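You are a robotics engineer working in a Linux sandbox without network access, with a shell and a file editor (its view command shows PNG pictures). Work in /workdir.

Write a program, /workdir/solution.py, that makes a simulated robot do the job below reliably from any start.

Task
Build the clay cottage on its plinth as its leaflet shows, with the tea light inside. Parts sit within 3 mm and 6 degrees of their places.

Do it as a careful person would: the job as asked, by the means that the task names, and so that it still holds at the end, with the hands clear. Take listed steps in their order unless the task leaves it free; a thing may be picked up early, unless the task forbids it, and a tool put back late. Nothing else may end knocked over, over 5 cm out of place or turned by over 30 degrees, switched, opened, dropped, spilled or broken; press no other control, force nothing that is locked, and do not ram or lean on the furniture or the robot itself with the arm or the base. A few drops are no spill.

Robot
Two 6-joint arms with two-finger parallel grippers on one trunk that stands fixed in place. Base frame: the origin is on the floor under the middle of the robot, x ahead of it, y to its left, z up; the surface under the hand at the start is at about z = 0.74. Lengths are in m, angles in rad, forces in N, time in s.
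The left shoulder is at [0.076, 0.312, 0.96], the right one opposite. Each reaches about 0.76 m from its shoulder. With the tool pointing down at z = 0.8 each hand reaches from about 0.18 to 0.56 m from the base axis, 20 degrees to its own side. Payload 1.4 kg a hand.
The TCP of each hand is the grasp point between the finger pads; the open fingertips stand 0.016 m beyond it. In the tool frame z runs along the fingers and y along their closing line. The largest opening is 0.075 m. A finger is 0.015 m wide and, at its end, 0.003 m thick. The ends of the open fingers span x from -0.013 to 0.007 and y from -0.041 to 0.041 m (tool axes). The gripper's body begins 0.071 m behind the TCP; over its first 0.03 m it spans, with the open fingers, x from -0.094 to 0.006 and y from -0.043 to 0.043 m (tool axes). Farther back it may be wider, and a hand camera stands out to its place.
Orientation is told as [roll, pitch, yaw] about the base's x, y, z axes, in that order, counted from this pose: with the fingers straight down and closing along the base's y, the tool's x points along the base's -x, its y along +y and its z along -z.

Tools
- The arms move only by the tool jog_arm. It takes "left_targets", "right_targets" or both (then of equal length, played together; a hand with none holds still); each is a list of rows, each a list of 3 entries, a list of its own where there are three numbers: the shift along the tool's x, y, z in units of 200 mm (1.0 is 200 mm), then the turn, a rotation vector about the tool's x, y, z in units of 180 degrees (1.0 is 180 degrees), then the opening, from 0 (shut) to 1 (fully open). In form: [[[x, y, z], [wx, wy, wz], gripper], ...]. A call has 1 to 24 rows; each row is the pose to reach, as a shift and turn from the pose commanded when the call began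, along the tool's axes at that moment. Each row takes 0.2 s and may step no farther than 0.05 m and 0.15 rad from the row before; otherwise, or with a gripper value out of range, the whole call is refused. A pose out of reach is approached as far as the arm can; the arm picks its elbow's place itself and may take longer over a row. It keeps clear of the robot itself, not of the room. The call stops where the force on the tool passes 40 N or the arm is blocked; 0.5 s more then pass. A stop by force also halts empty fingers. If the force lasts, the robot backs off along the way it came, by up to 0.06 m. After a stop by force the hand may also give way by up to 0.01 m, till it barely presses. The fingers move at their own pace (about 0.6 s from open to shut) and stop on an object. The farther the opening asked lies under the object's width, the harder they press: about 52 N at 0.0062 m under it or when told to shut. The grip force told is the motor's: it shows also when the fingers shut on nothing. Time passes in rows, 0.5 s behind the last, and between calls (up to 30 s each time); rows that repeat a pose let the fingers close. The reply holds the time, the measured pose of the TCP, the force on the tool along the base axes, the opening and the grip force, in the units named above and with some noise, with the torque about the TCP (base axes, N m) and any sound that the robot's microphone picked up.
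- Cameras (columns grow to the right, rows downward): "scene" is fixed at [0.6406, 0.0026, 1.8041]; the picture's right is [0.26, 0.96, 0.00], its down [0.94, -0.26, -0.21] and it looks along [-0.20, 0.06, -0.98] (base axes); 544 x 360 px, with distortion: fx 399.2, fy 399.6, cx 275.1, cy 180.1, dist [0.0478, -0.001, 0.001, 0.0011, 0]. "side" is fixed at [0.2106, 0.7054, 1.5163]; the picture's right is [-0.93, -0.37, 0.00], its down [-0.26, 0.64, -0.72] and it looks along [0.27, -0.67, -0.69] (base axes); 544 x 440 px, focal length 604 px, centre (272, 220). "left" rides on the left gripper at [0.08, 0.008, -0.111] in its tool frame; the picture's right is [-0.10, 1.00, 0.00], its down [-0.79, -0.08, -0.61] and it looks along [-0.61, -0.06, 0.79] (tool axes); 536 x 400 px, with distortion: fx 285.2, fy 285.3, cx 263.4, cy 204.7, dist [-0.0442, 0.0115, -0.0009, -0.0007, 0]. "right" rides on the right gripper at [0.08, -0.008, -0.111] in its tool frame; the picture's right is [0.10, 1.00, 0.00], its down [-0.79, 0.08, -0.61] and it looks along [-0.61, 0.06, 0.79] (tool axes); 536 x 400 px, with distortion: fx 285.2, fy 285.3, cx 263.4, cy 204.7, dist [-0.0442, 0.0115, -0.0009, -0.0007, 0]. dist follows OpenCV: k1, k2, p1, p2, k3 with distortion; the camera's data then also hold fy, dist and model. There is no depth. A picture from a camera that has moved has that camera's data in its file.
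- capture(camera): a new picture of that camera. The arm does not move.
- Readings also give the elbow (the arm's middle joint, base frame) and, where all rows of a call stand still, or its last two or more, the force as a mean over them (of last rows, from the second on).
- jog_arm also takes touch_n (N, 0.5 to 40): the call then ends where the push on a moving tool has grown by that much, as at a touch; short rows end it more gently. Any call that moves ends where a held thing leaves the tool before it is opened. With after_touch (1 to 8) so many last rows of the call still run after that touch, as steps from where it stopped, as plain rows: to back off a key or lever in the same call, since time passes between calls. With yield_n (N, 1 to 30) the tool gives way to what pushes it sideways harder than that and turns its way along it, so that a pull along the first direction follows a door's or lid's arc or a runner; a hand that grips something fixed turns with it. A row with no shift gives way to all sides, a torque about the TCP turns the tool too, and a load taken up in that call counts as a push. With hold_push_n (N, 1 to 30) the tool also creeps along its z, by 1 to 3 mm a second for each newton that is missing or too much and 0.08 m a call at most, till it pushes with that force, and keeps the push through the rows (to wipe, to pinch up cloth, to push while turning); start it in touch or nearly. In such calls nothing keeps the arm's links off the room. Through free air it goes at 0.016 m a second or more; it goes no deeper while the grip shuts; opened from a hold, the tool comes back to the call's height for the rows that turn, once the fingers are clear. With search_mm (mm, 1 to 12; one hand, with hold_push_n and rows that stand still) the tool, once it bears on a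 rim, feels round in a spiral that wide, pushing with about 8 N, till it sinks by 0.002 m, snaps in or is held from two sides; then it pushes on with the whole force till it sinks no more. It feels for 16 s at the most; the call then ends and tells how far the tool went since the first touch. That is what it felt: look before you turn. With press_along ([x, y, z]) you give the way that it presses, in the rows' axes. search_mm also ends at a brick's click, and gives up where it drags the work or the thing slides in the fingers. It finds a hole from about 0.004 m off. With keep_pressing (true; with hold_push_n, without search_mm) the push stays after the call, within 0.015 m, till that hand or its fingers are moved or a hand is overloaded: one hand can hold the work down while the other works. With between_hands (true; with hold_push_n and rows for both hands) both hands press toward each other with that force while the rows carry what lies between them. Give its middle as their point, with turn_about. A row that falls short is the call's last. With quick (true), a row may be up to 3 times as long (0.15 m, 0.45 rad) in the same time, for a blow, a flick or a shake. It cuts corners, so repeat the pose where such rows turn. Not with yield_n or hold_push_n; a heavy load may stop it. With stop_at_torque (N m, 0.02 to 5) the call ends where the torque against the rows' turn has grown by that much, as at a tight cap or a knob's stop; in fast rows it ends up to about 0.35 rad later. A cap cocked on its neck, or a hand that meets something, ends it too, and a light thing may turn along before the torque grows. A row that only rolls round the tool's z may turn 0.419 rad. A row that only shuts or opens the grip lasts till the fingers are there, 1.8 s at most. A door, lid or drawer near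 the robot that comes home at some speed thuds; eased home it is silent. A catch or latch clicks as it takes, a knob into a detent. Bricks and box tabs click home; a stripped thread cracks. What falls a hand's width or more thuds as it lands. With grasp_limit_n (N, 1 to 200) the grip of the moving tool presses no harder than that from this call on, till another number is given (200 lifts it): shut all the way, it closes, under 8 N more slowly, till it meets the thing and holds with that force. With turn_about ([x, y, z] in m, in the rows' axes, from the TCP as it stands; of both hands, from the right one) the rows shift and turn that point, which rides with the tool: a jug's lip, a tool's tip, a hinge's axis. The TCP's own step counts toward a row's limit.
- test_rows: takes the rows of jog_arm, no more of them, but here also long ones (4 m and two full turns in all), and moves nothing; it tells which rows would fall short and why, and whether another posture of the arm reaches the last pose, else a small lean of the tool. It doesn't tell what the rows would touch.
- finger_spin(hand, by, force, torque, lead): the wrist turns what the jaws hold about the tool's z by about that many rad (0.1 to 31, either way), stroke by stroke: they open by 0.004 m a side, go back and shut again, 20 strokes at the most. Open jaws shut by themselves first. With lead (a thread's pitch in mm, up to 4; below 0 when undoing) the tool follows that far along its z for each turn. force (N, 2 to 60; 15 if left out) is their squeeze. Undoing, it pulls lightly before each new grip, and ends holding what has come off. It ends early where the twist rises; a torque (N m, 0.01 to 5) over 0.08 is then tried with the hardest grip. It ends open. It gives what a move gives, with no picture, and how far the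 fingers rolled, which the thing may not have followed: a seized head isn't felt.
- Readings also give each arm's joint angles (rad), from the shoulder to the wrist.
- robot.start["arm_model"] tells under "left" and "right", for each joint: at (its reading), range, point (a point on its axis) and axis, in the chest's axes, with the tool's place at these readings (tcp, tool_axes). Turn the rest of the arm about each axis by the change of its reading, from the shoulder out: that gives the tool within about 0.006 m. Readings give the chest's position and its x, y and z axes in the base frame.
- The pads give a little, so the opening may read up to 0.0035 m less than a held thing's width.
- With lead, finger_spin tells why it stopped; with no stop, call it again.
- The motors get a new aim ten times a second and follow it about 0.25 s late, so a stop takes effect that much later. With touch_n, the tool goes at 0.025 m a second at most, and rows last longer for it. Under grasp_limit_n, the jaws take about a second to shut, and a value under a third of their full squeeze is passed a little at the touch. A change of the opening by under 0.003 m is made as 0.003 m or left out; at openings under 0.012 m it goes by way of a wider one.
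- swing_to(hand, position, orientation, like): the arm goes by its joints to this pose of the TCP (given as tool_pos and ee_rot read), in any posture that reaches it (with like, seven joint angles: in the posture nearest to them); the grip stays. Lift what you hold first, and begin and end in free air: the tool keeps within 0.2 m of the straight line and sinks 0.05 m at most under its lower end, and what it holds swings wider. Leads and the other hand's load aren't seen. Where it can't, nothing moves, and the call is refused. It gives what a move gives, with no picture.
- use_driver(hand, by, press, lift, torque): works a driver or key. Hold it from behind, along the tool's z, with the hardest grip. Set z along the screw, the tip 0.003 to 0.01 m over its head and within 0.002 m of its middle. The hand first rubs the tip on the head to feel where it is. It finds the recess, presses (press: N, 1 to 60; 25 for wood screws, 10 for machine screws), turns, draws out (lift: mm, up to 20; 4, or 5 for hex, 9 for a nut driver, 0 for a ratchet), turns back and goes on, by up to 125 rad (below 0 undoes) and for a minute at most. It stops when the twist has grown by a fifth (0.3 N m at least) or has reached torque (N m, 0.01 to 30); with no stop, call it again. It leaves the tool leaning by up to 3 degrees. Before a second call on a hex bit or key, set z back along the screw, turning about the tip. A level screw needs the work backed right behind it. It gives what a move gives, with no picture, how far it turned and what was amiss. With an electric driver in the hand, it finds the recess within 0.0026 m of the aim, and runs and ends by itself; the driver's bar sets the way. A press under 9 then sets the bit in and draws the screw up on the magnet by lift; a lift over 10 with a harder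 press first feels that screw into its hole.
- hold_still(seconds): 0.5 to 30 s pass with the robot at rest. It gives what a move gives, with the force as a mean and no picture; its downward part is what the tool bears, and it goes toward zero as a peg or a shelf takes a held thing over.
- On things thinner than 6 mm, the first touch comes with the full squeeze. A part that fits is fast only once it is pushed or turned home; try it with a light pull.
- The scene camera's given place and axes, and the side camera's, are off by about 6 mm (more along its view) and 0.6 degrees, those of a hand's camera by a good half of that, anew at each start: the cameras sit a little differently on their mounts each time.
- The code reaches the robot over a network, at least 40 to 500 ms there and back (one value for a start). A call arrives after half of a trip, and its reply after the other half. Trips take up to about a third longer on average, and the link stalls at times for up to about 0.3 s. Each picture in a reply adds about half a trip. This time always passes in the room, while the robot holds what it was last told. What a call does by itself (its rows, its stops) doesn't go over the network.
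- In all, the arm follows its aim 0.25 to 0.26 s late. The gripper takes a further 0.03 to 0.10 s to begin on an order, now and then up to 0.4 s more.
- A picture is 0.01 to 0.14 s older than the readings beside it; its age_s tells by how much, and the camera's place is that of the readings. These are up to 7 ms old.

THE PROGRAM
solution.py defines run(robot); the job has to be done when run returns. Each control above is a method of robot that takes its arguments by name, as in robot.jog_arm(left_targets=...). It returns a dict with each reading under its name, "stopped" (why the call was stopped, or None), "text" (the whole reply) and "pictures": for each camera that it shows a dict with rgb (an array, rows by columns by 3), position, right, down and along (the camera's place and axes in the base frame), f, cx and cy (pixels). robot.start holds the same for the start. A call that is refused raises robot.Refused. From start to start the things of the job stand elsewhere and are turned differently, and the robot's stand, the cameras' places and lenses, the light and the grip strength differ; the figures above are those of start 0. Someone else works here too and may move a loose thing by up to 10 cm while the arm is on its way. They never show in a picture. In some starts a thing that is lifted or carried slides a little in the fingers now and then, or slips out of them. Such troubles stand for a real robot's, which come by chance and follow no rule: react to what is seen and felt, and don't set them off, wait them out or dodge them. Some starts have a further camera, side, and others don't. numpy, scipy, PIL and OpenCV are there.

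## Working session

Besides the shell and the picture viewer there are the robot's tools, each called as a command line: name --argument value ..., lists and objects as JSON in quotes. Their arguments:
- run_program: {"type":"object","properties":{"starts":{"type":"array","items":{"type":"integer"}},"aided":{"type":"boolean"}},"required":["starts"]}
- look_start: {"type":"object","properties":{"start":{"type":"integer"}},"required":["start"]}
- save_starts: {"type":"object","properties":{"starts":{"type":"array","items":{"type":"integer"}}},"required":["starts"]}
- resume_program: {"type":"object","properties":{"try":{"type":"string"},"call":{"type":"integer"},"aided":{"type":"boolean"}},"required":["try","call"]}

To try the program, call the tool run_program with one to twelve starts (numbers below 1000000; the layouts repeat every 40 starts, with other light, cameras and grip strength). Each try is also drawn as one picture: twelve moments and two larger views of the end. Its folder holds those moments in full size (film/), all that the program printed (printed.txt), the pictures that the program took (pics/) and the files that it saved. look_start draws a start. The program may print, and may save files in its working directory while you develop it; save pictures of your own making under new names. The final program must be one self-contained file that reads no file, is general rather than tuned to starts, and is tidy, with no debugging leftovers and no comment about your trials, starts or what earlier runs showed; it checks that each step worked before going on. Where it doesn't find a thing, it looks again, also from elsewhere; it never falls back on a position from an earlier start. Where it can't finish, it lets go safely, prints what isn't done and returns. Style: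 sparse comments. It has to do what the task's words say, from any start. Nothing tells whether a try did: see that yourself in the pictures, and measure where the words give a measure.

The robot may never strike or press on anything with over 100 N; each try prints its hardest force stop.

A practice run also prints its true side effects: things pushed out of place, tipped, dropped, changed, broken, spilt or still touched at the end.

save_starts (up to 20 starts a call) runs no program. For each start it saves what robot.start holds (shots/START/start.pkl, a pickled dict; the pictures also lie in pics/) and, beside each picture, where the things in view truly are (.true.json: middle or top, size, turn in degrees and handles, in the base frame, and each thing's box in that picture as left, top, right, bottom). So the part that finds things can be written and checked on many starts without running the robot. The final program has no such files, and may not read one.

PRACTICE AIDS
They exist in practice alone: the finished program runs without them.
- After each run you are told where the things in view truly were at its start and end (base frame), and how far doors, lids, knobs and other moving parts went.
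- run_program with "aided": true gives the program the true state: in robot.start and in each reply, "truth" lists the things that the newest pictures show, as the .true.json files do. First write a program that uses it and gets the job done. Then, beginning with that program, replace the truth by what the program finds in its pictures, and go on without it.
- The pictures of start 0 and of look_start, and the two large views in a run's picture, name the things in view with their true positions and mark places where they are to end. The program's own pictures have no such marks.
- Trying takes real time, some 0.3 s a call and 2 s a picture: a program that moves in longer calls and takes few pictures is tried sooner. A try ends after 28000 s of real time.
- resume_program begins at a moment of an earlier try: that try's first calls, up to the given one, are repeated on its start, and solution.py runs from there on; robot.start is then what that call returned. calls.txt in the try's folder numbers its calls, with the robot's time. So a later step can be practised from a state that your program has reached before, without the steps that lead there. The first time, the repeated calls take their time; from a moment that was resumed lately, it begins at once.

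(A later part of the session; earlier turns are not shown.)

```bash
cd /workdir && cat src/d_world.py src/e_view.py
```

```text
# ---------------------------------------------------------------- what is known, and how well

def spread(shift, angle):
    """Six standard deviations from millimetres and degrees, each one number or three."""
    return np.r_[np.ones(3) * shift * MM, np.ones(3) * angle * DEG]


class Filter:
    """The joint covariance of all errors. Each owner folds corrections into its own values."""

    def __init__(self):
        self.P = np.zeros((0, 0))
        self.owners = []

    def allot(self, owner, sd):
        first = len(self.P)
        self.P = np.pad(self.P, (0, len(sd)))
        self.P[first:, first:] = np.diag(np.square(sd))
        self.owners.append(owner)
        return slice(first, len(self.P))

    def fade(self, at, keep, sd):
        self.P[at] *= np.reshape(keep, (-1, 1))
        self.P[:, at] *= keep
        self.P[at, at] += np.diag(np.square(sd))

    def update(self, D, information, pull):
        PD = self.P @ D.T
        gain = PD @ np.linalg.inv(np.eye(len(D)) + information @ D @ PD)
        self.P -= gain @ information @ PD.T
        self.P = (self.P + self.P.T) / 2
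        step = gain @ pull
        for owner in self.owners:
            owner.correct(step[owner.at])

    def state(self):
        return self.P.copy(), [dict(vars(owner)) for owner in self.owners]

    def restore(self, state):
        self.P = state[0].copy()
        for owner, values in zip(self.owners, state[1]):
            vars(owner).update(values)


class Frame:
    """A camera or a body, placed relative to what carries it."""

    def __init__(self, filter, name, model=None):
        self.filter, self.name, self.model = filter, name, model
        self.kind = name.rstrip(' 12')
        self.parent = self.local = self.last_seen = None
        self.at = filter.allot(self, np.zeros(6))

    @property
    def known(self):
        return self.local is not None and (self.parent is None or self.parent.known)

    @property
    def T(self):
        return self.local if self.parent is None else self.parent.T @ self.local

    def jacobian(self):
        J = np.zeros((6, len(self.filter.P))) if self.parent is None else self.parent.jacobian()
        J[:, self.at] += adjoint(self.T)
        return J

    def correct(self, step):
        if self.local is not None:
            self.local = self.local @ exp(step)

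    def put(self, parent, local, sd):
        self.parent, self.local = parent, local
        self.filter.fade(self.at, 0, np.zeros(6))
        self.loosen(sd)

    def lose(self):
        self.last_seen = self.T[:3, 3] if self.known else self.last_seen
        self.parent = self.local = None

    def hand_to(self, parent, sd):
        self.put(parent, self.T if parent is None else inv(parent.T) @ self.T, sd)

    def loosen(self, sd):
        """Adds doubt along the frame's own axes, or along those of the tool that holds it."""
        A = (adjoint(inv(self.local)) if self.model and isinstance(self.parent, Tool) else np.eye(6)) * sd
        if self.kind in ROUND:
            A[5] = 0
        self.filter.P[self.at, self.at] += A @ A.T

    def seen_at(self, T, camera, sd):
        D = adjoint(inv(self.T)) @ (self.jacobian() - camera.jacobian())
        self.filter.update(D, np.diag(sd ** -2), log(inv(self.T) @ T) / sd ** 2)


class Tool:
    """Where a hand truly is: each joint's reading plus a learnt error and a wandering slack."""

    # Per joint: offset, two terms of the angle, sag under load, play under load, play by direction, slack.
    PRIOR = np.array([[30] * 6, [20, 25, 20, 20, 15, 10], [15, 15, 15, 10, 10, 5], [0, 2, 3, 10, 10, 5],
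                      [0, 0, 0, 5, 4, 5], [3, 1, 1, 2, 2, 2], [2, 2, 2.5, 3, 3, 3]]) * 1e-3
    USUAL = np.array([0.2, 0.6, 1.4, 1.1, 1.57, 0])
    USUAL_LOAD = np.array([0, 9.0, 6.0, 0, 0, 0])
    known = True

    def __init__(self, filter, s, reading):
        self.filter, self.s = filter, s
        self.errors = np.zeros_like(self.PRIOR)
        self.at = filter.allot(self, self.PRIOR.ravel())
        self.reading, self.direction = reading, np.zeros(6)
        self.read(reading)

    def terms(self, q):
        load = gravity_torques(self.s, links(self.s, q))
        return np.array([np.ones(6), np.sin(q - self.USUAL), 1 - np.cos(q - self.USUAL), load - self.USUAL_LOAD,
                         np.tanh(load / 0.05), self.direction, np.ones(6)])

    def read(self, reading):
        travel = reading - self.reading
        keep = np.exp(-np.abs(travel) / 0.15 - norm(travel) / 0.6 - 0.02)
        self.errors = np.r_[self.errors[:-1], self.errors[-1:] * keep]
        self.filter.fade(slice(self.at.stop - 6, self.at.stop), keep, self.PRIOR[-1] * np.sqrt(1 - keep ** 2))
        self.direction = np.clip(self.direction + travel / 0.005, -1, 1)
        self.reading, self.basis = reading, self.terms(reading)
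        self.correct(0 * self.PRIOR.ravel())

    def correct(self, step):
        self.errors = self.errors + step.reshape(-1, 6)
        self.q = self.reading + (self.errors * self.basis).sum(0)
        *self.joints, self.T = links(self.s, self.q)

    def jacobian(self):
        axes = np.array([F[:3, :3] @ axis for F, axis in zip(self.joints, joint_axes(self.s))])
        screws = np.c_[np.cross([F[:3, 3] for F in self.joints], axes), axes].T
        J = np.zeros((6, len(self.filter.P)))
        J[:, self.at] = (screws[:, None] * self.basis).reshape(6, -1)
        return J

    def reading_for(self, q):
        """What the joints will read when they truly stand at q."""
        errors = self.errors.copy()
        errors[-1] *= np.exp(-np.abs(q - self.q) / 0.15 - norm(q - self.q) / 0.6)
        return q - (errors * self.terms(q - self.q + self.reading)).sum(0)


# ---------------------------------------------------------------- seeing

# Per material: log(red / green) and log(blue / green) against white, and log brightness against the table top.
PALETTE = np.array([(-0.03, 0.04, -2.5, -0.5), (-0.09, -0.22, -0.3, 0.9), (0, 0, -0.1, 1.2), (0.11, -0.2, -0.2, 1.0),
                    (0.55, -0.22, -0.6, 0.9), (-0.5, 0.4, -1.2, 0.6), (0.3, -0.26, -1.2, 0.3), (-0.36, -0.29, -1.4, 0.2),
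                    (-0.2, -0.6, -0.7, 0.8), (0.03, -0.04, -0.7, 0.6), (0.22, -0.55, -0.3, 1.0), (-0.01, -0.06, -0.4, 1.2), (-0.17, -0.04, -0.7, 0.4)])


class Match:
    """How well a body's model agrees with a picture."""

    def __init__(self, edges=0, fit=0.0, pixels=0, fill=0.0):
        self.edges, self.fit, self.pixels, self.fill = edges, fit, pixels, fill

    @property
    def good(self):
        return self.edges >= 12 and self.fit > 0.55 and (self.fill > 0.4 or self.pixels < 30)

    @property
    def absent(self):
        return self.edges >= 40 and self.pixels > 150 and not self.good


class View:
    """One picture, and the bodies that are expected in it."""

    def __init__(self, camera, picture, bodies, screens):
        self.camera, self.bodies, self.screens = camera, bodies, screens
        self.lens = Lens(picture)
        self.image = picture['rgb'].astype(np.float32)
        self.grid = np.stack(np.meshgrid(np.arange(self.lens.w), np.arange(self.lens.h)), -1).astype(np.float32)
        self.flat = cv2.GaussianBlur(self.lens.sample(self.image, self.grid), (0, 0), 0.7)
        self.renders = 0
        self.render()
        self.balance()

    def render(self):
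        self.renders, self.stale = self.renders + 1, False
        self.shown = [b for b in self.bodies + self.screens if b.known]
        to_camera = inv(self.camera.T)
        self.drawn = [to_camera @ b.T for b in self.shown]
        self.near, self.item, self.face = draw(self.lens, [(b.model, T) for b, T in zip(self.shown, self.drawn)])
        self.farthest = cv2.erode(self.near, np.ones((3, 3)))
        self.mat = np.full(self.item.shape, -1, np.int8)
        self.shade = np.ones(self.item.shape, np.float32)
        for k, body in enumerate(self.shown):
            here = self.item == k
            self.mat[here] = body.model.mats[self.face[here]]
            self.shade[here] = self.shading(body)[self.face[here]]
        self.hidden = cv2.dilate(np.uint8(self.mat == DARK), np.ones((7, 7))) > 0

    @staticmethod
    def shading(body):
        return (0.7 + 0.3 * body.model.normals @ body.T[2, :3]) * np.where(body.model.sunk, 0.6, 1)

    def ground(self, uv, height):
        rays = self.lens.ray(uv) @ self.camera.T[:3, :3].T
        eye = self.camera.T[:3, 3]
        return eye + rays * ((height - eye[2]) / np.minimum(rays[..., 2:], -1e-6))

    @staticmethod
    def tones(rgb):
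        level = np.log(rgb.clip(0) + 8)
        return np.stack([level[..., 0] - level[..., 1], level[..., 2] - level[..., 1], level.max(-1)], -1)

    def balance(self):
        """Takes the camera's colour cast and exposure from the bare table top."""
        x, y, _ = np.moveaxis(self.ground(self.grid[::4, ::4], TABLE), -1, 0)
        bare = (self.item[::4, ::4] < 0) & (x > 0.2) & (x < 0.8) & (np.abs(y) < 0.42)
        tones = self.tones(self.flat[::4, ::4][bare])
        cloth = getattr(self.camera, 'cloth', np.array([-0.14, -0.11, 5.0]))
        for width in 0.08, 0.06, 0.04, 0.04:
            weight = np.exp(-0.5 * (norm(tones[:, :2] - cloth[:2]) / width) ** 2) * (tones[:, 2] > 4.4) * (tones[:, 2] < 5.4)
            cloth = (weight @ tones + 50 * cloth) / (weight.sum() + 50)
        self.camera.cloth = cloth
        self.neutral = np.float32(cloth - (*PALETTE[CLOTH, :2], 0))

    def balanced(self, rgb):
        """Tones without the cast, which itself fades in the highlights."""
        return self.tones(rgb) - self.neutral * (1 - ((rgb[..., 1:2] - 200) / 55).clip(0, 1) * np.float32((0.8, 0.8, 0)))

    def likeness(self, rgb, mat, lenient=1.0):
        """From 0 to 1, how much colours look like a material, be it pale with light or deep in shade."""
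        tone, proto = self.balanced(rgb), np.float32(PALETTE[mat])
        hue, size = proto[..., :2], norm(proto[..., :2])
        depth = ((tone[..., :2] * hue).sum(-1) / (size ** 2 + 1e-6)).clip(0.65, 1.6)
        miss = norm(tone[..., :2] - depth[..., None] * hue) / (0.04 + 0.13 * size)
        stray = (tone[..., 2] - tone[..., 2].clip(proto[..., 2], proto[..., 3])) / 0.2
        glare = ((rgb.min(-1) - 225) / 20).clip(0, 1) * (size < 0.1) * (proto[..., 3] > 1)
        return np.maximum(np.exp(-0.5 * (miss ** 2 + (stray / lenient ** 2) ** 2) / lenient ** 2), glare)

    def outline(self, body):
        """The body's edge samples that should show, with the side on which its face lies and what lies beyond."""
        k = self.shown.index(body)
        model, T, lens = body.model, self.drawn[k], self.lens
        X = app(T, model.points)
        front = ((model.normals @ T[:3, :3].T)[model.sides] * X[:, None]).sum(2) < 0
        uv = lens.pixel(X)
        along = lens.pixel(X + model.spacing * model.tangents @ T[:3, :3].T) - uv
        length = norm(along).clip(1e-9)
        normal = np.c_[along[:, 1], -along[:, 0]] / length[:, None] * np.where(front[:, :1], 1, -1)
        face = np.where(front[:, 0], model.sides[:, 0], model.sides[:, 1])
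        ok = (front[:, 0] != front[:, 1]) | (front.all(1) & model.sharp)
        ok &= lens.inside(uv, 5) & (X[:, 2] > 0.02) & (length > 0.25 * model.spacing * lens.f[0] / X[:, 2].clip(0.02))
        ok &= lens.pick(self.farthest, uv) < 1 / (X[:, 2] * 0.985).clip(0.01)
        ok &= lens.pick(self.mat, uv + 1.6 * normal) == model.mats[face]
        beyond = lens.pick(self.mat, uv - 1.6 * normal)
        if body in self.screens:
            ok &= (beyond != DARK) & (model.points[:, 2] > -0.05) & (uv[:, 1] < 0.71 * lens.h)
        else:
            ok &= ~lens.pick(self.hidden, uv)
        contrast = np.log(self.shading(body)[face] / lens.pick(self.shade, uv - 1.6 * normal))
        ok &= (beyond != model.mats[face]) | (np.abs(contrast) > 0.2)
        i = np.flatnonzero(ok)
        return i, normal[i], model.mats[face[i]], beyond[i], contrast[i], np.minimum(length[i] / 6, 1)

    def crossings(self, uv, normal, reach, mat, beyond, contrast):
        """Along each normal: the offsets of the likeliest edges in the picture, and their weights."""
        steps = np.arange(-reach - 2.5, reach + 2.6, 0.5)
        lines = uv[:, None] + steps[:, None] * normal[:, None]
        profile = np.mean([self.lens.sample(self.image, lines + w * normal[:, None, ::-1] * (1, -1)) for w in (-1.2, 0, 1.2)], 0)
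        slope = gaussian_filter1d(profile, 1.3, axis=1, order=1) * 2
        strength = norm(slope)
        peak = np.zeros_like(strength)
        peak[:, 4:-4] = strength[:, 4:-4] * (strength[:, 4:-4] > strength[:, 3:-5]) * (strength[:, 4:-4] >= strength[:, 5:-3])
        j = np.argsort(-peak, 1)[:, :3 + int(reach) // 5].clip(4, len(steps) - 5)
        row = np.arange(len(uv))[:, None]
        a, b, c = strength[row, j - 1], strength[row, j], strength[row, j + 1]
        offset = steps[j] + 0.25 * ((a - c) / np.minimum(a - 2 * b + c, -1e-6)).clip(-2, 2)
        inner, outer = (self.likeness(profile[row, j + o], mat[:, None], 1.7) for o in (4, -4))
        polarity = slope[row, j].sum(2) * np.sign(contrast)[:, None] > 0
        darker = profile[row, j + np.where(contrast > 0, -4, 4)[:, None]].max(2) < 0.6 * profile[row, j + np.where(contrast > 0, 4, -4)[:, None]].max(2)
        crease = polarity * np.maximum(inner, outer) * np.maximum(np.minimum(inner, outer), 0.7 * darker)
        border = inner * (1.05 - outer / (outer + inner + 1e-3) * 1.6).clip(0.1, 1)
        weight = np.where((mat == beyond)[:, None], crease, border) * ((peak[row, j] - 3) / 8).clip(0, 1)
        return offset, weight

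    def motion(self, X, normal):
        """How far, in pixels, points move along their normals for a twist in the camera's axes."""
        g = np.c_[normal * self.lens.f / X[:, 2:], -(normal * self.lens.f * X[:, :2]).sum(1) / X[:, 2] ** 2]
        return np.c_[g, np.cross(X, g)]

    def fit(self, body):
        """Draws the model onto the picture's edges and, if they agree, tells the filter. Returns the share that agrees."""
        i, normal, mat, beyond, contrast, worth = self.outline(body)
        if len(i) < 12:
            return len(i), 0.0, False
        to_camera = inv(self.camera.T)
        T, points = to_camera @ body.T, body.model.points[i]
        D = adjoint(to_camera) @ (body.jacobian() - self.camera.jacobian())
        prior = D @ body.filter.P @ D.T
        uv, J = self.lens.pixel(app(T, points)), self.motion(app(T, points), normal)
        doubt = np.percentile(np.sqrt(((J @ prior) * J).sum(1).clip(0)), 90)
        reach = np.ceil(np.clip(3 * doubt + 1.5, 3, 45))
        offset, weight = self.crossings(uv, normal, reach, mat, beyond, contrast)
        if body not in self.screens:
            weight = weight * ~self.lens.pick(self.hidden, uv[:, None] + offset[..., None] * normal[:, None])
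        rough = reach > 7
        expected, width = np.zeros(len(i)), max(doubt, 0.8)
        if rough:
            shifts = np.array(list(itertools.product(np.linspace(-reach, reach, 21), repeat=2)))
            width, few = max(reach / 8, 1.5), slice(None, None, 1 + len(i) // 300)
            miss = offset[few] - (shifts @ normal[few].T)[..., None]
            votes = (weight[few] * np.exp(-0.5 * (miss / width) ** 2)).max(2) @ worth[few]
            expected = normal @ shifts[np.argmax(votes * np.exp(-0.1 * (norm(shifts) / reach) ** 2))]
            width *= 1.5
        twist = np.zeros(6)
        for width in np.geomspace(width, 1.0 if rough else 0.7, 9):
            odds = weight * np.exp(-0.5 * ((offset - expected[:, None]) / width) ** 2)
            odds /= odds.sum(1, keepdims=True) + 0.08
            trust = odds.sum(1)
            X = app(exp(twist) @ T, points)
            J = self.motion(X, normal)
            goal = (odds * offset).sum(1) / trust.clip(1e-9) - ((self.lens.pixel(X) - uv) * normal).sum(1) + J @ twist
            weighted = J.T * (trust * worth / (0.8 * width) ** 2)
            information, pull = weighted @ J, weighted @ goal
            twist = prior @ np.linalg.solve(np.eye(6) + information @ prior, pull)
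            expected = ((self.lens.pixel(app(exp(twist) @ T, points)) - uv) * normal).sum(1)
        agree = ((weight > 0.15) & (np.abs(offset - expected[:, None]) < (1.6 if rough else 1.1))).any(1)
        share = agree @ worth / worth.sum()
        if share < 0.35 or twist @ np.linalg.solve(prior + 1e-12 * np.eye(6), twist) > 45:
            return len(i), min(share, 0.3), False
        about = adjoint(pose(X.mean(0)))
        floor = about @ np.diag(np.square(spread(0.08, 0.08) * (1 + 3 * X[:, 2].mean()) * (4 if rough else 1))) @ about.T
        soften = np.linalg.inv(np.eye(6) + information @ floor) / (6 if rough else 1)
        body.filter.update(D, soften @ information, soften @ pull)
        return len(i), share, rough

    def fill(self, body):
        """How many pixels the body should cover, and the share of them that have its colours."""
        here = cv2.erode(np.uint8(self.item == self.shown.index(body)), np.ones((3, 3))) > 0
        rows, columns = np.nonzero(here & (~self.hidden | (body in self.screens)) & (self.shade > 0.5))
        if not len(rows):
            return 0, 0.0
        few = np.s_[rows[::1 + len(rows) // 800], columns[::1 + len(rows) // 800]]
        return len(rows), np.mean(self.likeness(self.flat[few], self.mat[few], 1.5) > 0.25)

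    def match(self, body):
        """Fits a body, coarsely at first where its place is in doubt."""
        if self.stale:
            self.render()
        for _ in range(3):
            edges, share, rough = self.fit(body)
            if not rough:
                break
            self.render()
        return Match(edges, share, *self.fill(body))

    def follow(self, body, trials, enough=0.78, proof=0.1):
        """Tries a body with ever more doubt, or moved as guessed, until it matches well. A poor match changes nothing."""
        before = kept = body.filter.state()
        best, renders = None, self.renders
        for k, (sd, *guess) in enumerate(trials):
            body.filter.restore(before)
            self.stale |= self.renders != renders or bool(guess)
            if guess:
                body.local = body.local @ guess[0]
            body.loosen(sd)
            match = self.match(body)
            if best is None or match.good and match.fit > max(best.fit + proof * best.good, 0.65):
                best, kept = match, body.filter.state() if match.good else before
            if best.good and best.fit > enough or best.edges < 30:
                break
        body.filter.restore(kept)
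        self.stale |= self.renders != renders and (k > 0 or not best.good)
        return best

    def pixels(self, body):
        return np.count_nonzero(self.item == self.shown.index(body)) if body in self.shown else 0

    def cloth(self):
        red, blue, _ = np.moveaxis(self.balanced(self.flat), -1, 0)
        return (self.likeness(self.flat, CLOTH, 1.3) > 0.3) & (red < -0.11) & (red < blue - 0.06)

    def table_top(self):
        """The outline of the table, as far as the picture shows it."""
        _, labels, stats, _ = cv2.connectedComponentsWithStats(cv2.morphologyEx(np.uint8(self.cloth()), cv2.MORPH_OPEN, np.ones((3, 3))))
        areas = stats[1:, cv2.CC_STAT_AREA]
        rows, columns = np.nonzero(np.isin(labels, 1 + np.flatnonzero(areas > 0.08 * areas.max())))
        points = self.ground(np.c_[columns, rows], TABLE)[:, :2]
        points = points[norm(points) < 1.3]
        return points[ConvexHull(points).vertices]

    def over(self, outline):
        """The pixels in which the inside of an outline on the table would show."""
        equations = ConvexHull(outline).equations
        coarse = (self.ground(self.grid[::2, ::2], TABLE)[..., :2] @ equations[:, :2].T + equations[:, 2]).max(-1) < 0
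        return cv2.resize(np.uint8(coarse), None, fx=2, fy=2, interpolation=cv2.INTER_NEAREST)[:self.lens.h, :self.lens.w] > 0

    def search(self, group, attitudes, unseen, floor):
        """Tries a group of models in each attitude on each patch of its main colour. Returns the best score and pose."""
        model = group[0][0]
        main, pad = model.mats[0], 300
        mats = {mat for member, _ in group for mat in member.mats}
        like = {mat: self.likeness(self.flat, mat, 1.15 if mat == main else 1.6) for mat in mats}
        patches = cv2.morphologyEx(np.uint8((like[main] > 0.4) & ~unseen), cv2.MORPH_CLOSE, np.ones((3, 3)))
        level = np.log(self.flat.max(-1) + 8)
        like['sunk'] = ((cv2.dilate(level, np.ones((7, 7))) - level) / 0.5).clip(0, 1)
        like['around'] = 0.4 * like[main] + 0.5 * (1 - self.likeness(self.flat, CLOTH, 2)) * (self.item < 0)
        like = {key: np.pad(np.float32(np.where(unseen, 0.3, image)), pad, constant_values=0.3) for key, image in like.items()}
        _, _, stats, centres = cv2.connectedComponentsWithStats(patches)
        to_camera, best = inv(self.camera.T), (0.0, None)
        for (_, _, width, height, area), centre in zip(stats[1:], centres[1:]):
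            ground = floor(self.ground(centre, TABLE + 0.015))
            size = model.radius * self.lens.f[0] / app(to_camera, self.ground(centre, ground))[2]
            if not max(0.2 * size ** 2, 12) < area < 12 * size ** 2:
                continue
            reach = int(min(0.5 * size + 0.5 * max(max(width, height) - 2 * size, 0) + 3, 90))
            for R in attitudes:
                verts = model.verts @ R.T
                lift = ground - verts[:, 2].min()
                middle = pose(R=R) @ pose(model.middle * (1, 1, 0))
                middle[2, 3] = verts[:, 2].mean()
                T = pose(self.ground(centre, lift + middle[2, 3]) - middle[:3, 3], R)
                score, shift = self.correlate([(m, to_camera @ T @ local) for m, local in group], like, pad, reach)
                if score > best[0]:
                    uv = self.lens.pixel(app(to_camera, T[:3, 3]))
                    best = score, pose(self.ground(uv + shift, T[2, 3]), R)
        return best

    def correlate(self, items, like, pad, reach):
        """The best shift of a drawing on the maps of likeness, and its score."""
        _, item, face = draw(self.lens, items)
        x, y, w, h = cv2.boundingRect(np.uint8(item >= 0))
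        if np.sum(item >= 0) < 40:
            return 0.0, None
        rim = int(np.clip(0.06 * max(w, h), 4, 12))
        item, face = (np.pad(image[y:y + h, x:x + w], rim, constant_values=-1) for image in (item, face))
        mat, sunk = np.full(item.shape, -1), np.zeros(item.shape, bool)
        for k, (model, _) in enumerate(items):
            mat[item == k], sunk[item == k] = model.mats[face[item == k]], model.sunk[face[item == k]]
        masks = {'sunk': sunk, **{key: (mat == key) & ~sunk for key in np.unique(mat[mat >= 0])}}
        window = np.s_[y + pad - rim - reach:y + pad + h + rim + reach, x + pad - rim - reach:x + pad + w + rim + reach]

        def mean(key, mask):
            return cv2.matchTemplate(like[key][window], np.float32(mask), cv2.TM_CCORR) / max(mask.sum(), 1)

        weights = {key: np.sqrt(mask.sum()) * (0.4 if key == 'sunk' else 1) for key, mask in masks.items() if mask.sum() > 16}
        score = sum(weight * mean(key, masks[key]) for key, weight in weights.items()) / max(sum(weights.values()), 1)
        inner, outer = (cv2.dilate(np.uint8(item >= 0), np.ones((2 * r + 1,) * 2)) for r in (1, rim))
        _, top, _, at = cv2.minMaxLoc(np.float32(score - mean('around', outer - inner)))
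        return top, np.array(at) - reach

    def blobs(self, unseen, width):
        """Patches on the table of at least that width: their outlines, and the shares of white and of dark in them."""
        size = 2 * int(width / 2 * self.lens.f[0] / (self.camera.T[2, 3] - TABLE)) + 1
        other = np.uint8(~self.cloth() & ~unseen)
        other = cv2.morphologyEx(other, cv2.MORPH_CLOSE, np.ones((3, 3)))
        count, labels = cv2.connectedComponents(cv2.morphologyEx(other, cv2.MORPH_OPEN, cv2.getStructuringElement(cv2.MORPH_ELLIPSE, (size, size))))
        for k in range(1, count):
            rows, columns = np.nonzero(labels == k)
            points = np.float32(self.ground(np.c_[columns, rows], TABLE)[:, :2] / MM)
            outline = cv2.approxPolyDP(cv2.convexHull(points), 3, True)[:, 0]
            if len(outline) > 2:
                yield outline, *(np.mean(self.likeness(self.flat[rows, columns], mat, 1.5) > 0.4) for mat in (WHITE, DARK))

    def leaflets(self, unseen):
        """Wedges for the leaflets, which lean back from a foot that faces the robot."""
        cloth = self.cloth()
        for outline, white, _ in self.blobs(unseen, 0.07):
            if white < 0.45 or cv2.contourArea(outline) < 6000:
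                continue
            sides = np.roll(outline, -1, 0) - outline
            k = np.argmax(-sides[:, 1] * (sides[:, 1] / norm(sides)) ** 4)
            T = spot(*outline[k], TABLE / MM, np.arctan2(sides[k, 0], -sides[k, 1]) / DEG)
            x, y, _ = app(inv(T), np.c_[outline * MM, np.full(len(outline), TABLE)]).T / MM
            ends = np.array([y[x < 60].min(), y[x < 60].max()])
            beyond = self.lens.pixel(app(inv(self.camera.T) @ T, np.array([(10, ends[0] - 25, 0), (10, ends[1] + 25, 0)]) * MM))
            hidden = ~(self.lens.inside(beyond, 0) & self.lens.pick(cloth, beyond))
            ends += np.array([-1, 1]) * (10 + hidden * max(420 - np.ptp(ends), 0))
            yield Block(Model().plate([(0, 0), (200, 0), (146, 265), (140, 265)], np.ptp(ends), WHITE).done(100, 25), T @ spot(0, ends.mean(), 0))

    def clutter(self, unseen, width):
        """Blocks for whatever else stands on the table; dark and white things are taken for tall ones."""
        return [Block(Model().prism(outline, 0, 75 if max(white, dark) > 0.4 else 35, CLOTH).done(100, 20), pose((0, 0, TABLE)))
                for outline, white, dark in self.blobs(unseen, width)]
```

```bash
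cd /workdir && cat src/f_scene.py src/g_hand.py
```

```text
# ---------------------------------------------------------------- the table

STILL, NUDGED, SHOVED = spread(0.03, 0.03), spread(2, 2.5), spread(7, 9)
IN_SLOT = spread((0.7, 0.7, 0.4), (1.5, 0.5, 0.7))
IN_FINGERS = spread((0.25, 0.1, 0.25), (0.15, 0.3, 0.15)), spread((2.5, 0.4, 2.5), (1, 3, 1)), spread((7, 0.5, 7), (1, 12, 1))


def camera_pose(picture):
    u, _, v = np.linalg.svd(np.c_[picture['right'], picture['down'], picture['along']])
    return pose(picture['position'], u @ v)


class World:
    """The things on the table, the hands and the cameras."""

    def __init__(self, robot):
        self.robot, self.filter = robot, Filter()
        self.rng = np.random.default_rng(0)
        self.things = {name: Frame(self.filter, name, MODELS[name.rstrip(' 12')]) for name in ['plinth', *STORE, *PARTS]}
        self.plinth = self.things['plinth']
        for board, slots in STORE.items():
            for name, local in slots.items():
                self[name].put(self[board], local, IN_SLOT)
        self.hands = [Hand(self, side) for side in SIGN]
        self.overhead = Frame(self.filter, 'scene')
        self.overhead.put(None, camera_pose(robot.start['pictures']['scene']), spread((4, 4, 8), 0.45))
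        self.top, self.leaflets, self.clutter = None, [], []

    def __getitem__(self, name):
        return self.things[name]

    def other(self, hand):
        return self.hands[hand is self.hands[0]]

    def bodies(self):
        return [body for body in (*self.things.values(), *self.leaflets, *self.clutter, Block(STAND, np.eye(4))) if body.known]

    def crowd(self, ignore=(), extra=()):
        return Crowd([body for body in (*self.bodies(), *extra) if body not in ignore])

    def view(self, hand=None):
        camera = hand.camera if hand else self.overhead
        picture = self.robot.capture(camera=camera.name)['pictures'][camera.name]
        screens = [Block(STAND, np.eye(4))]
        for h in self.hands:
            if h is hand:
                h.tool.read(solve_joints(h.s, camera_pose(picture) @ inv(camera_mount(h.s)))[0])
            screens += [h.body] if h is hand else h.shape()
        return View(camera, picture, [*self.things.values(), *self.leaflets], screens)

    def strays(self, thing):
        """The ways in which a thing may have moved, from the slightest on."""
        if isinstance(thing.parent, Tool):
            return [(sd,) for sd in IN_FINGERS]
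        if thing.parent is None:
            upright = np.abs(thing.T[2, :3])
            return [(STILL,)] + [(sd * np.r_[1.1 - upright, 0.05 + upright / 2],) for sd in (NUDGED, SHOVED)]
        leans = [(IN_SLOT, pose(R=rx(angle * DEG))) for angle in (-5, 5) if thing.kind in PLATES]
        return [(STILL,), (NUDGED,), *leans, (SHOVED,)]

    def look(self, hand=None, focus=()):
        """Takes a picture and fits all that should show in it, the larger things first. Only those in focus may have moved."""
        view = self.view(hand)
        view.found = collections.defaultdict(Match)
        held = [h.held for h in self.hands]
        for thing in sorted(filter(view.pixels, self.things.values()), key=lambda thing: (thing in held, -view.pixels(thing))):
            view.found[thing] = view.follow(thing, self.strays(thing) if thing in held or thing in focus else [(STILL,)])
        return view

    def floor(self, point):
        """The height of whatever a loose part would lie on there."""
        for thing in self.things.values():
            if thing.known and thing.name not in PARTS and np.all(np.abs(app(inv(thing.T), point)[:2]) < thing.model.verts.max(0)[:2]):
                return thing.T[2, 3]
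        return TABLE

    def unseen(self, view, see_through=()):
        """The pixels that lie off the table, or are taken by what is known."""
        view.render()
        taken = np.isin(view.item, [k for k, body in enumerate(view.shown) if body not in see_through])
        return (cv2.dilate(np.uint8(taken), np.ones((5, 5))) > 0) | (cv2.dilate(np.uint8(view.over(self.top)), np.ones((7, 7))) == 0)

    def survey(self):
        """Learns from above where the table ends and what stands on it, the large things first."""
        self.leaflets = []
        view = self.view()
        self.top = view.table_top()
        for name in 'plinth', *STORE:
            self.spot(view, self[name])
        self.leaflets = list(view.leaflets(self.unseen(view)))
        view.bodies += self.leaflets
        self.clutter = view.clutter(self.unseen(view), 0.075)
        view.bodies += self.clutter
        for name in 'tea light', 'roof 1', 'roof 2':
            self.spot(view, self[name])
        self.clutter += view.clutter(self.unseen(view), 0.03)
        return view

    def spot(self, view, thing):
        """Searches a picture for a thing that is missing and stands upright on the table."""
        if thing.known:
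            return True
        stored = {self[name]: local for name, local in STORE.get(thing.name, {}).items() if self[name].parent is thing}
        group = [(thing.model, np.eye(4))] + [(part.model, local) for part, local in stored.items()]
        attitudes = [rz(angle * DEG) for angle in np.arange(0, 360, 360 if thing.kind in ROUND else 7.5)]
        score, T = view.search(group, attitudes, self.unseen(view), lambda point: TABLE)
        if score < 0.42:
            return False
        thing.put(None, T, spread((60, 60, 0.7), (0.15, 0.15, 20)))
        thing.seen_at(T, view.camera, spread((4, 4, 30), (10, 10, 4)))
        view.stale = True
        view.follow(thing, [(STILL,)])
        return True


# ---------------------------------------------------------------- moving

CRUISE, STROKE = TABLE + 0.1, 0.045
LEVEL = np.array([1, 1, 0, 0, 0, 1])


class Trouble(Exception):
    """A step did not go as planned."""


def lifted(q, by):
    """The arm drawn up at the shoulder, with the hand keeping its lean as far as it can."""
    q = q.copy()
    q[1] -= by
    q[3] = min(q[3] + by, UPPER[3] - 0.1)
    return q


def hand_shape(T, opening):
    return [Block(gripper_at(round(opening * 1e4)), T), Block(WRIST, T)]


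def arm_shape(s, q, opening):
    frames = links(s, q)
    return hand_shape(frames[-1], opening) + [Block(model, frames[j]) for j, model in LIMBS.items()]


class Hand:
    """One arm with its gripper and camera. Poses are true ones unless they are called orders."""

    def __init__(self, world, side):
        self.world, self.robot, self.side, self.s = world, world.robot, side, SIGN[side]
        start = self.robot.start
        self.tool = Tool(world.filter, self.s, np.delete(start[side + '_joint angles'], 2))
        self.camera = Frame(world.filter, side)
        self.camera.put(self.tool, camera_mount(self.s), spread((2, 2, 4), 0.25))
        self.body = Frame(world.filter, 'gripper', GRIPPER)
        self.body.put(self.tool, np.eye(4), spread(0.03, 0.01))
        self.held, self.width = None, 0.0
        self.note(start)
        self.order, self.grip = self.read_pose(), self.opening
        self.home = tool_pose(shoulder(self.s) + rz(self.s * 55 * DEG) @ (0.3, 0, 0.03), self.s * 55 * DEG, 10 * DEG)

    def note(self, reply):
        self.tool.read(np.delete(reply[self.side + '_joint angles'], 2))
        self.opening = reply[self.side + '_grip_width']
        self.body.model = gripper_at(round(self.opening * 1e4))

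    @property
    def T(self):
        return self.tool.T

    def shape(self):
        return arm_shape(self.s, self.tool.q, self.opening)

    def read_pose(self):
        return links(self.s, self.tool.reading)[-1]

    def order_for(self, q):
        return links(self.s, self.tool.reading_for(q))[-1]

    def joints_for(self, T):
        q, room = solve_joints(self.s, T)
        if room < -0.1:
            raise Trouble(f"a pose is out of the {self.side} arm's reach")
        return q

    def send(self, orders, grips=None):
        """Plays orders as rows. Returns whether all of them ran."""
        grips = grips or [self.grip] * len(orders)
        for first in range(0, len(orders), 24):
            batch = list(zip(orders, grips))[first:first + 24]
            steps = [(log(inv(self.order) @ T), grip) for T, grip in batch]
            rows = [[(d[:3] / 0.2).tolist(), (d[3:] / np.pi).tolist(), float(np.clip(grip / FULL_OPENING, 0, 1))] for d, grip in steps]
            try:
                reply = self.robot.jog_arm(**{self.side + '_targets': rows})
            except self.robot.Refused as refusal:
                raise Trouble(f'the {self.side} arm refused a move: {refusal}') from None
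            self.note(reply)
            whole = not reply['stopped'] and 'out of reach' not in reply['text']
            self.order, self.grip = batch[-1][0] if whole else self.read_pose(), batch[-1][1]
            if self.held and self.opening < self.width - 0.005:
                part, self.held = self.held, None
                part.lose()
                raise Trouble(f'the {part.kind} slipped out of the fingers')
            if not whole:
                return False
        return True

    def towards(self, goals, step):
        """Orders that lead through the goals in straight lines."""
        orders = [self.order]
        for goal in goals:
            origin, gap = orders[-1], log(inv(orders[-1]) @ goal)
            n = int(max(norm(gap[:3]) / step, norm(gap[3:]) / min(0.13, 5 * step))) + 1
            orders += [between(origin, goal, (k + 1) / n) for k in range(n)]
        return orders[1:]

    def go(self, *poses, step=0.02, mend=0.5):
        """Moves in straight lines, making up for a share of what the arm now lags behind its order."""
        self.order = moved(self.order, difference(self.read_pose(), self.order) * mend)
        return self.send(self.towards([self.order_for(self.joints_for(T)) for T in poses], step))

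        self.send([self.order], [opening])

    def route(self, goal, margin=0.02):
        """Joint waypoints to a posture, over everything that stands in the way."""
        start, rng = self.tool.q, self.world.rng
        crowd = self.world.crowd([self.held], self.world.other(self).shape())
        unknown = Crowd([], CRUISE - margin)

        def room(q):
            gripper, wrist, _, *limbs = arm_shape(self.s, q, self.opening)
            blocks = [gripper, wrist, *limbs] + ([Block(self.held.model, gripper.T @ self.held.local)] if self.held else [])
            return gripper.T[:3, 3], np.array([crowd.room(blocks), unknown.room(blocks)])

        ends = [room(start), room(goal)]

        @functools.lru_cache(maxsize=None)
        def free(a, b):
            way = np.linspace(a, b, int(np.abs(np.subtract(a, b)) @ (20, 20, 16, 10, 10, 5)) + 2)
            for at, left in map(room, rng.permutation(way)):
                needed = np.minimum(*[had - 0.003 + np.array([0.15, 0.3]) * norm(at - end) for end, had in ends])
                if np.any(left < needed.clip(max=margin)):
                    return False
            return True

        lifts = sorted(itertools.product((0, 0.1, 0.2, 0.35, 0.5), repeat=2), key=lambda pair: sum(pair) + max(pair))
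        ways = [(start, lifted(start, up), lifted(goal, down), goal) for up, down in lifts]
        for _ in range(60):
            via = lifted(start + rng.uniform(0, 1, 6) * (goal - start) + rng.normal(0, 0.25, 6), rng.uniform(0.1, 0.7))
            up, down = rng.choice((0, 0.1, 0.2, 0.35), 2)
            ways.append((start, lifted(start, up), via.clip(LOWER + 0.3, UPPER - 0.3), lifted(goal, down), goal))
        for way in ways:
            if all(free(tuple(a), tuple(b)) for a, b in zip(way, way[1:]) if norm(b - a) > 0):
                return way

    def travel(self, T, grip=None):
        """Goes to a pose in free air, if there is a way; the other arm makes room if it has to."""
        goal, other = self.joints_for(T), self.world.other(self)
        if T is not self.home and not other.held and Crowd(other.shape(), 0).room(arm_shape(self.s, goal, self.opening)) < 0.015:
            other.park()
        way = self.route(goal)
        if way is None and T is not self.home and not other.held:
            other.park()
            way = self.route(goal)
        way = way or self.route(goal, 0.01)
        if way is None:
            return False
        goals = [self.order_for(q) for a, b in zip(way, way[1:]) if norm(b - a) > 0
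                 for q in np.linspace(a, b, int(np.abs(b - a) @ (14, 14, 12, 8, 8, 7) / 1.5) + 2)[1:]]
        orders = self.towards(goals or [self.order], 0.04)
        grips = [self.grip if grip is None or k < len(orders) - 3 else grip for k in range(len(orders))]
        if not self.send(orders, grips) and norm(self.T[:3, 3] - T[:3, 3]) > 0.02:
            raise Trouble(f'the {self.side} arm was stopped on its way')
        return True

    def reach(self, T, grip=None):
        if not self.travel(T, grip):
            raise Trouble(f'there is no free way for the {self.side} arm')

    def over(self, T, least):
        """A pose at least that far over another, at cruising height where the arm reaches so far."""
        inward = np.r_[(shoulder(self.s) - T[:3, 3])[:2], 0]
        rise = max(least, CRUISE + 0.02 - T[2, 3] + (0.05 if self.held else 0))
        for height, pull in itertools.product(np.linspace(rise, least, 4), (0, 0.015, 0.03, -0.02)):
            above = shifted(raised(T, height), inward / norm(inward) * pull)
            if solve_joints(self.s, above)[1] > 0.03 and self.world.crowd([self.held]).room(hand_shape(above, self.opening)) > 0.015:
                return above
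        return raised(T, least)

    def withdraw(self):
        """Rises straight out from between things, then on to cruising height."""
        ups = [raised(self.T, height) for height in (0, 0.015, 0.03, STROKE)]
        ups = [T for T in ups if solve_joints(self.s, T)[1] > -0.05] or ups[:1]
        self.go(ups[-1], step=0.012, mend=0)
        self.go(self.over(self.T, 0), mend=0)

    def park(self):
        if norm(log(inv(self.T) @ self.home) * (1, 1, 1, 0.1, 0.1, 0.1)) > 0.06:
            self.travel(self.home)
```

```bash
cd /workdir && cat src/h_plan.py
```

```text
# ---------------------------------------------------------------- choosing grasps and viewpoints

# Per kind, in millimetres and degrees: the point between the pads, the closing line's heading,
# the width there, how far the TCP stays behind that point, and a cost for the less sure holds.
GABLE_PINCHES = [(0, 0, 68, 0, 8, 0, 0), (16, 0, 57, 0, 8, 0, 0.3), (-16, 0, 57, 0, 8, 0, 0.3)]
PINCHES = {
    'plinth': [(x, y, -3.5, yaw + flip, width, 11.5, cost) for flip in (0, 180)
               for x, y, yaw, width, cost in [(0, 12, 0, 56.4, 0), (0, 12, 90, 59.2, 0), (0, 58.5, 0, 19, 0.5), (54, -55, 0, 26.1, 0.7)]],
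    'tea light': [(0, 0, 12, 0, 38, 10, 0), (0, 0, 14, 0, 38, 11, 0.2)],
    'doorway gable': GABLE_PINCHES,
    'window gable': GABLE_PINCHES,
    'wall': [(x, 0, z, 0, 8, 0, abs(x) / 60 + (z - 45) / 40) for x in (0, -12, 12) for z in (45, 52)],
    'fence': [(x, 0, 30, 0, 7, 1, abs(x) / 50) for x in (0, -11, 11)],
    'door': [(0, 0, 38, 0, 7, 0, 0), (5, 0, 37, 0, 7, 3, 0.4), (-5, 0, 37, 0, 7, 3, 0.4)],
    'roof': [(2, 0, z, yaw, 20, 10.5, cost) for yaw in (0, 180) for z, cost in [(15, 0), (17, 0.5)]] + [
        (0, y, z, yaw, 48.4, 11.5, 0.5 + z / 8 + abs(y) / 60) for yaw in (90, 270) for y in (0, -34, 34) for z in (6, 7.5)],
    'ridge': [(0, y, 16.5, 90, 22, 9, abs(y) / 50) for y in (0, -20, 20)],
    'chimney': [(0, 0, 24, 0, 18.5, 8, 0)],
    'poplar': [(0, 0, 38, 0, 24.5, 6, 0)],
    'round tree': [(0, 0, 26, 0, 32, 7, 0)],
}
# The heights over its place at which a part may catch on the way down.
GATES = {'tea light': [0.005], 'wall': [0.065, 0.008], 'roof': [0.0], 'ridge': [0.009], 'poplar': [0.01], 'round tree': [0.01]}
TAKE_GAP, LEAVE_GAP = 0.013, 0.008
AWKWARD, HOPELESS = 4.0, 6.5
Plan = collections.namedtuple('Plan', 'cost hand width take base leave')


def gates(kind):
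    return GATES.get(kind, [0.008])


def symmetry(kind):
    return np.array([spot(0, 0, 0, yaw) for yaw in range(0, 360, 20 if kind in ROUND else 360 if kind in ('roof', 'plinth') else 180)])


@functools.lru_cache(maxsize=None)
def grasps(kind):
    """Tool poses in the part's frame, with their widths and costs."""
    itself = Crowd([] if kind == 'plinth' else [Block(MODELS[kind], np.eye(4))], -1)
    found = [(spot(x, y, z, yaw) @ tool_pose((0, 0, 0), pitch=pitch * DEG) @ spot(0, 0, -depth), width * MM, cost)
             for x, y, z, yaw, width, depth, cost in PINCHES[kind] for pitch in np.linspace(-60, 60, 17)]
    return tuple(map(np.array, zip(*[(G, width, cost) for G, width, cost in found if itself.room(hand_shape(G, width + 0.004)) > 0])))


def strain(s, tools, stroke):
    """What it costs an arm to hold tool poses and to rise from them."""
    room = np.minimum(solve_joints(s, tools)[1], solve_joints(s, raised(tools, stroke))[1] + 0.04)
    lean = ((np.arcsin(-tools[..., 2, 0].clip(-1, 1)) - 10 * DEG) / (50 * DEG)) ** 2 + tools[..., 2, 1] ** 2
    return np.where(room > 0.07, lean + 1.5 * (1 - room / 0.3).clip(0) ** 2, np.inf)


class Stand:
    """A part at one pose, with each grasp in each of the part's symmetric turns."""

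    def __init__(self, kind, T, bodies, gap, stroke=STROKE, holds=None):
        self.G, self.widths, self.base_costs = holds or grasps(kind)
        self.turns, self.T, self.gap, self.stroke = symmetry(kind), T, gap, stroke
        self.tools = T @ self.turns @ self.G[:, None]
        flat = [body for body in bodies if body.model.mats[0] in (LAWN, WOOD)]
        self.flat, self.tall = Crowd(flat), Crowd([body for body in bodies if body not in flat], 0)
        self.closeness = np.full(self.tools.shape[:2], np.nan)

    def costs(self, move=np.eye(4)):
        """Per arm, grasp and turn, with the part and its surroundings moved as given."""
        strains = np.array([strain(s, move @ self.tools, self.stroke) for s in SIGN.values()])
        for g, k in np.argwhere(np.isfinite(strains).any(0) & np.isnan(self.closeness)):
            low, high = (hand_shape(raised(self.tools[g, k], h), self.widths[g] + self.gap) for h in (0, 0.02))
            room = self.tall.room(low + high) if self.flat.room(low) > 0.0004 else 0
            self.closeness[g, k] = 2 * np.exp(-room / 0.003) + 0.4 * np.exp(-room / 0.015) if room > 0.0012 else np.inf
        return strains + np.nan_to_num(self.closeness, nan=np.inf, posinf=np.inf)


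def best_plan(world, takes, target, base, noise=0.0):
    """The cheapest grasp, given what each costs where the part is, that also suits a target on a base."""
    leaves = target.costs()
    total = takes.min(2) + leaves.min(2) + target.base_costs + world.rng.uniform(0, noise, takes.shape[:2])
    h, g = np.unravel_index(total.argmin(), total.shape)
    here, there = target.turns[takes[h, g].argmin()], target.turns[leaves[h, g].argmin()]
    return Plan(total[h, g], world.hands[h], target.widths[g], here @ target.G[g], base, inv(base.T) @ target.T @ there @ inv(here))


def finished_before(name):
    """The parts that may be on the plinth when this one comes, at their places."""
    step = next(k for k, names in enumerate(STEPS) if name in names)
    earlier = [other for names in STEPS[:step + 1] for other in names if other != name]
    return [(other.rstrip(' 12'), PLACES[other.rstrip(' 12')][other.endswith('2')]) for other in earlier]


def viewpoint(world, hands, points, distance, steepness, ignore=(), busy=(), across=np.zeros(3)):
    """A hand, and a pose from which its camera sees the points from about that far and that steeply."""
    rng, n, target = world.rng, 4000, points.mean(0)
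    options = []
    for hand in hands:
        T = np.tile(np.eye(4), (n, 1, 1))
        T[:, :3, :3] = Rotation.from_euler('xyz', rng.uniform((-25, -45, -180), (25, 20, 180), (n, 3)), degrees=True).as_matrix() @ DOWN
        seen = rng.uniform((-0.5, -0.55, 1), (0.5, -0.15, 1), (n, 3))
        seen *= (rng.uniform(0.85, 1.6, n) * distance / norm(seen))[:, None]
        T[:, :3, 3] = target - np.einsum('nij,nj->ni', T[:, :3, :3], app(hand.camera.local, seen))
        T[0], seen[0] = hand.T, app(inv(hand.camera.T), target)
        eyes = (T @ hand.camera.local)[:, :3, 3]
        rays = (target - eyes) / norm(seen)[:, None]
        q, room = solve_joints(hand.s, T)
        cost = ((np.arcsin(-rays[:, 2]) - steepness) / (20 * DEG)) ** 2 + 2 * np.abs(np.log(norm(seen) / distance)) + 1.5 * np.abs(rays @ across)
        cost += 0.1 * norm(q - hand.tool.q) + 0.5 * np.abs(seen[:, 0] / seen[:, 2]) - 0.4 * (np.arange(n) == 0)
        usable = (room > 0.12) & (T[:, 2, 3] > CRUISE + 0.02) & (np.abs(seen[:, 0]) < 0.55 * seen[:, 2]) & (np.abs(seen[:, 1] / seen[:, 2] + 0.35) < 0.25)
        options += [(cost[k], hand, T[k], q[k], eyes[k]) for k in np.flatnonzero(usable)]
    crowd, screens = world.crowd(extra=busy), world.crowd(ignore, busy)
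    best = np.inf, None, None
    for cost, hand, T, q, eye in sorted(options, key=cheapness):
        if cost > best[0]:
            break
        lines = points + np.linspace(0.04, 0.85, 45)[:, None, None] * (eye - points)
        cost += 4 * np.mean(screens.distances(lines.reshape(-1, 3)).reshape(45, -1).min(0) < 0)
        if cost < best[0]:
            gripper, wrist, _, *limbs = arm_shape(hand.s, q, FULL_OPENING)
            if crowd.room([gripper, wrist, *limbs]) > 0.028:
                best = cost, hand, T
    return best[1:]
```

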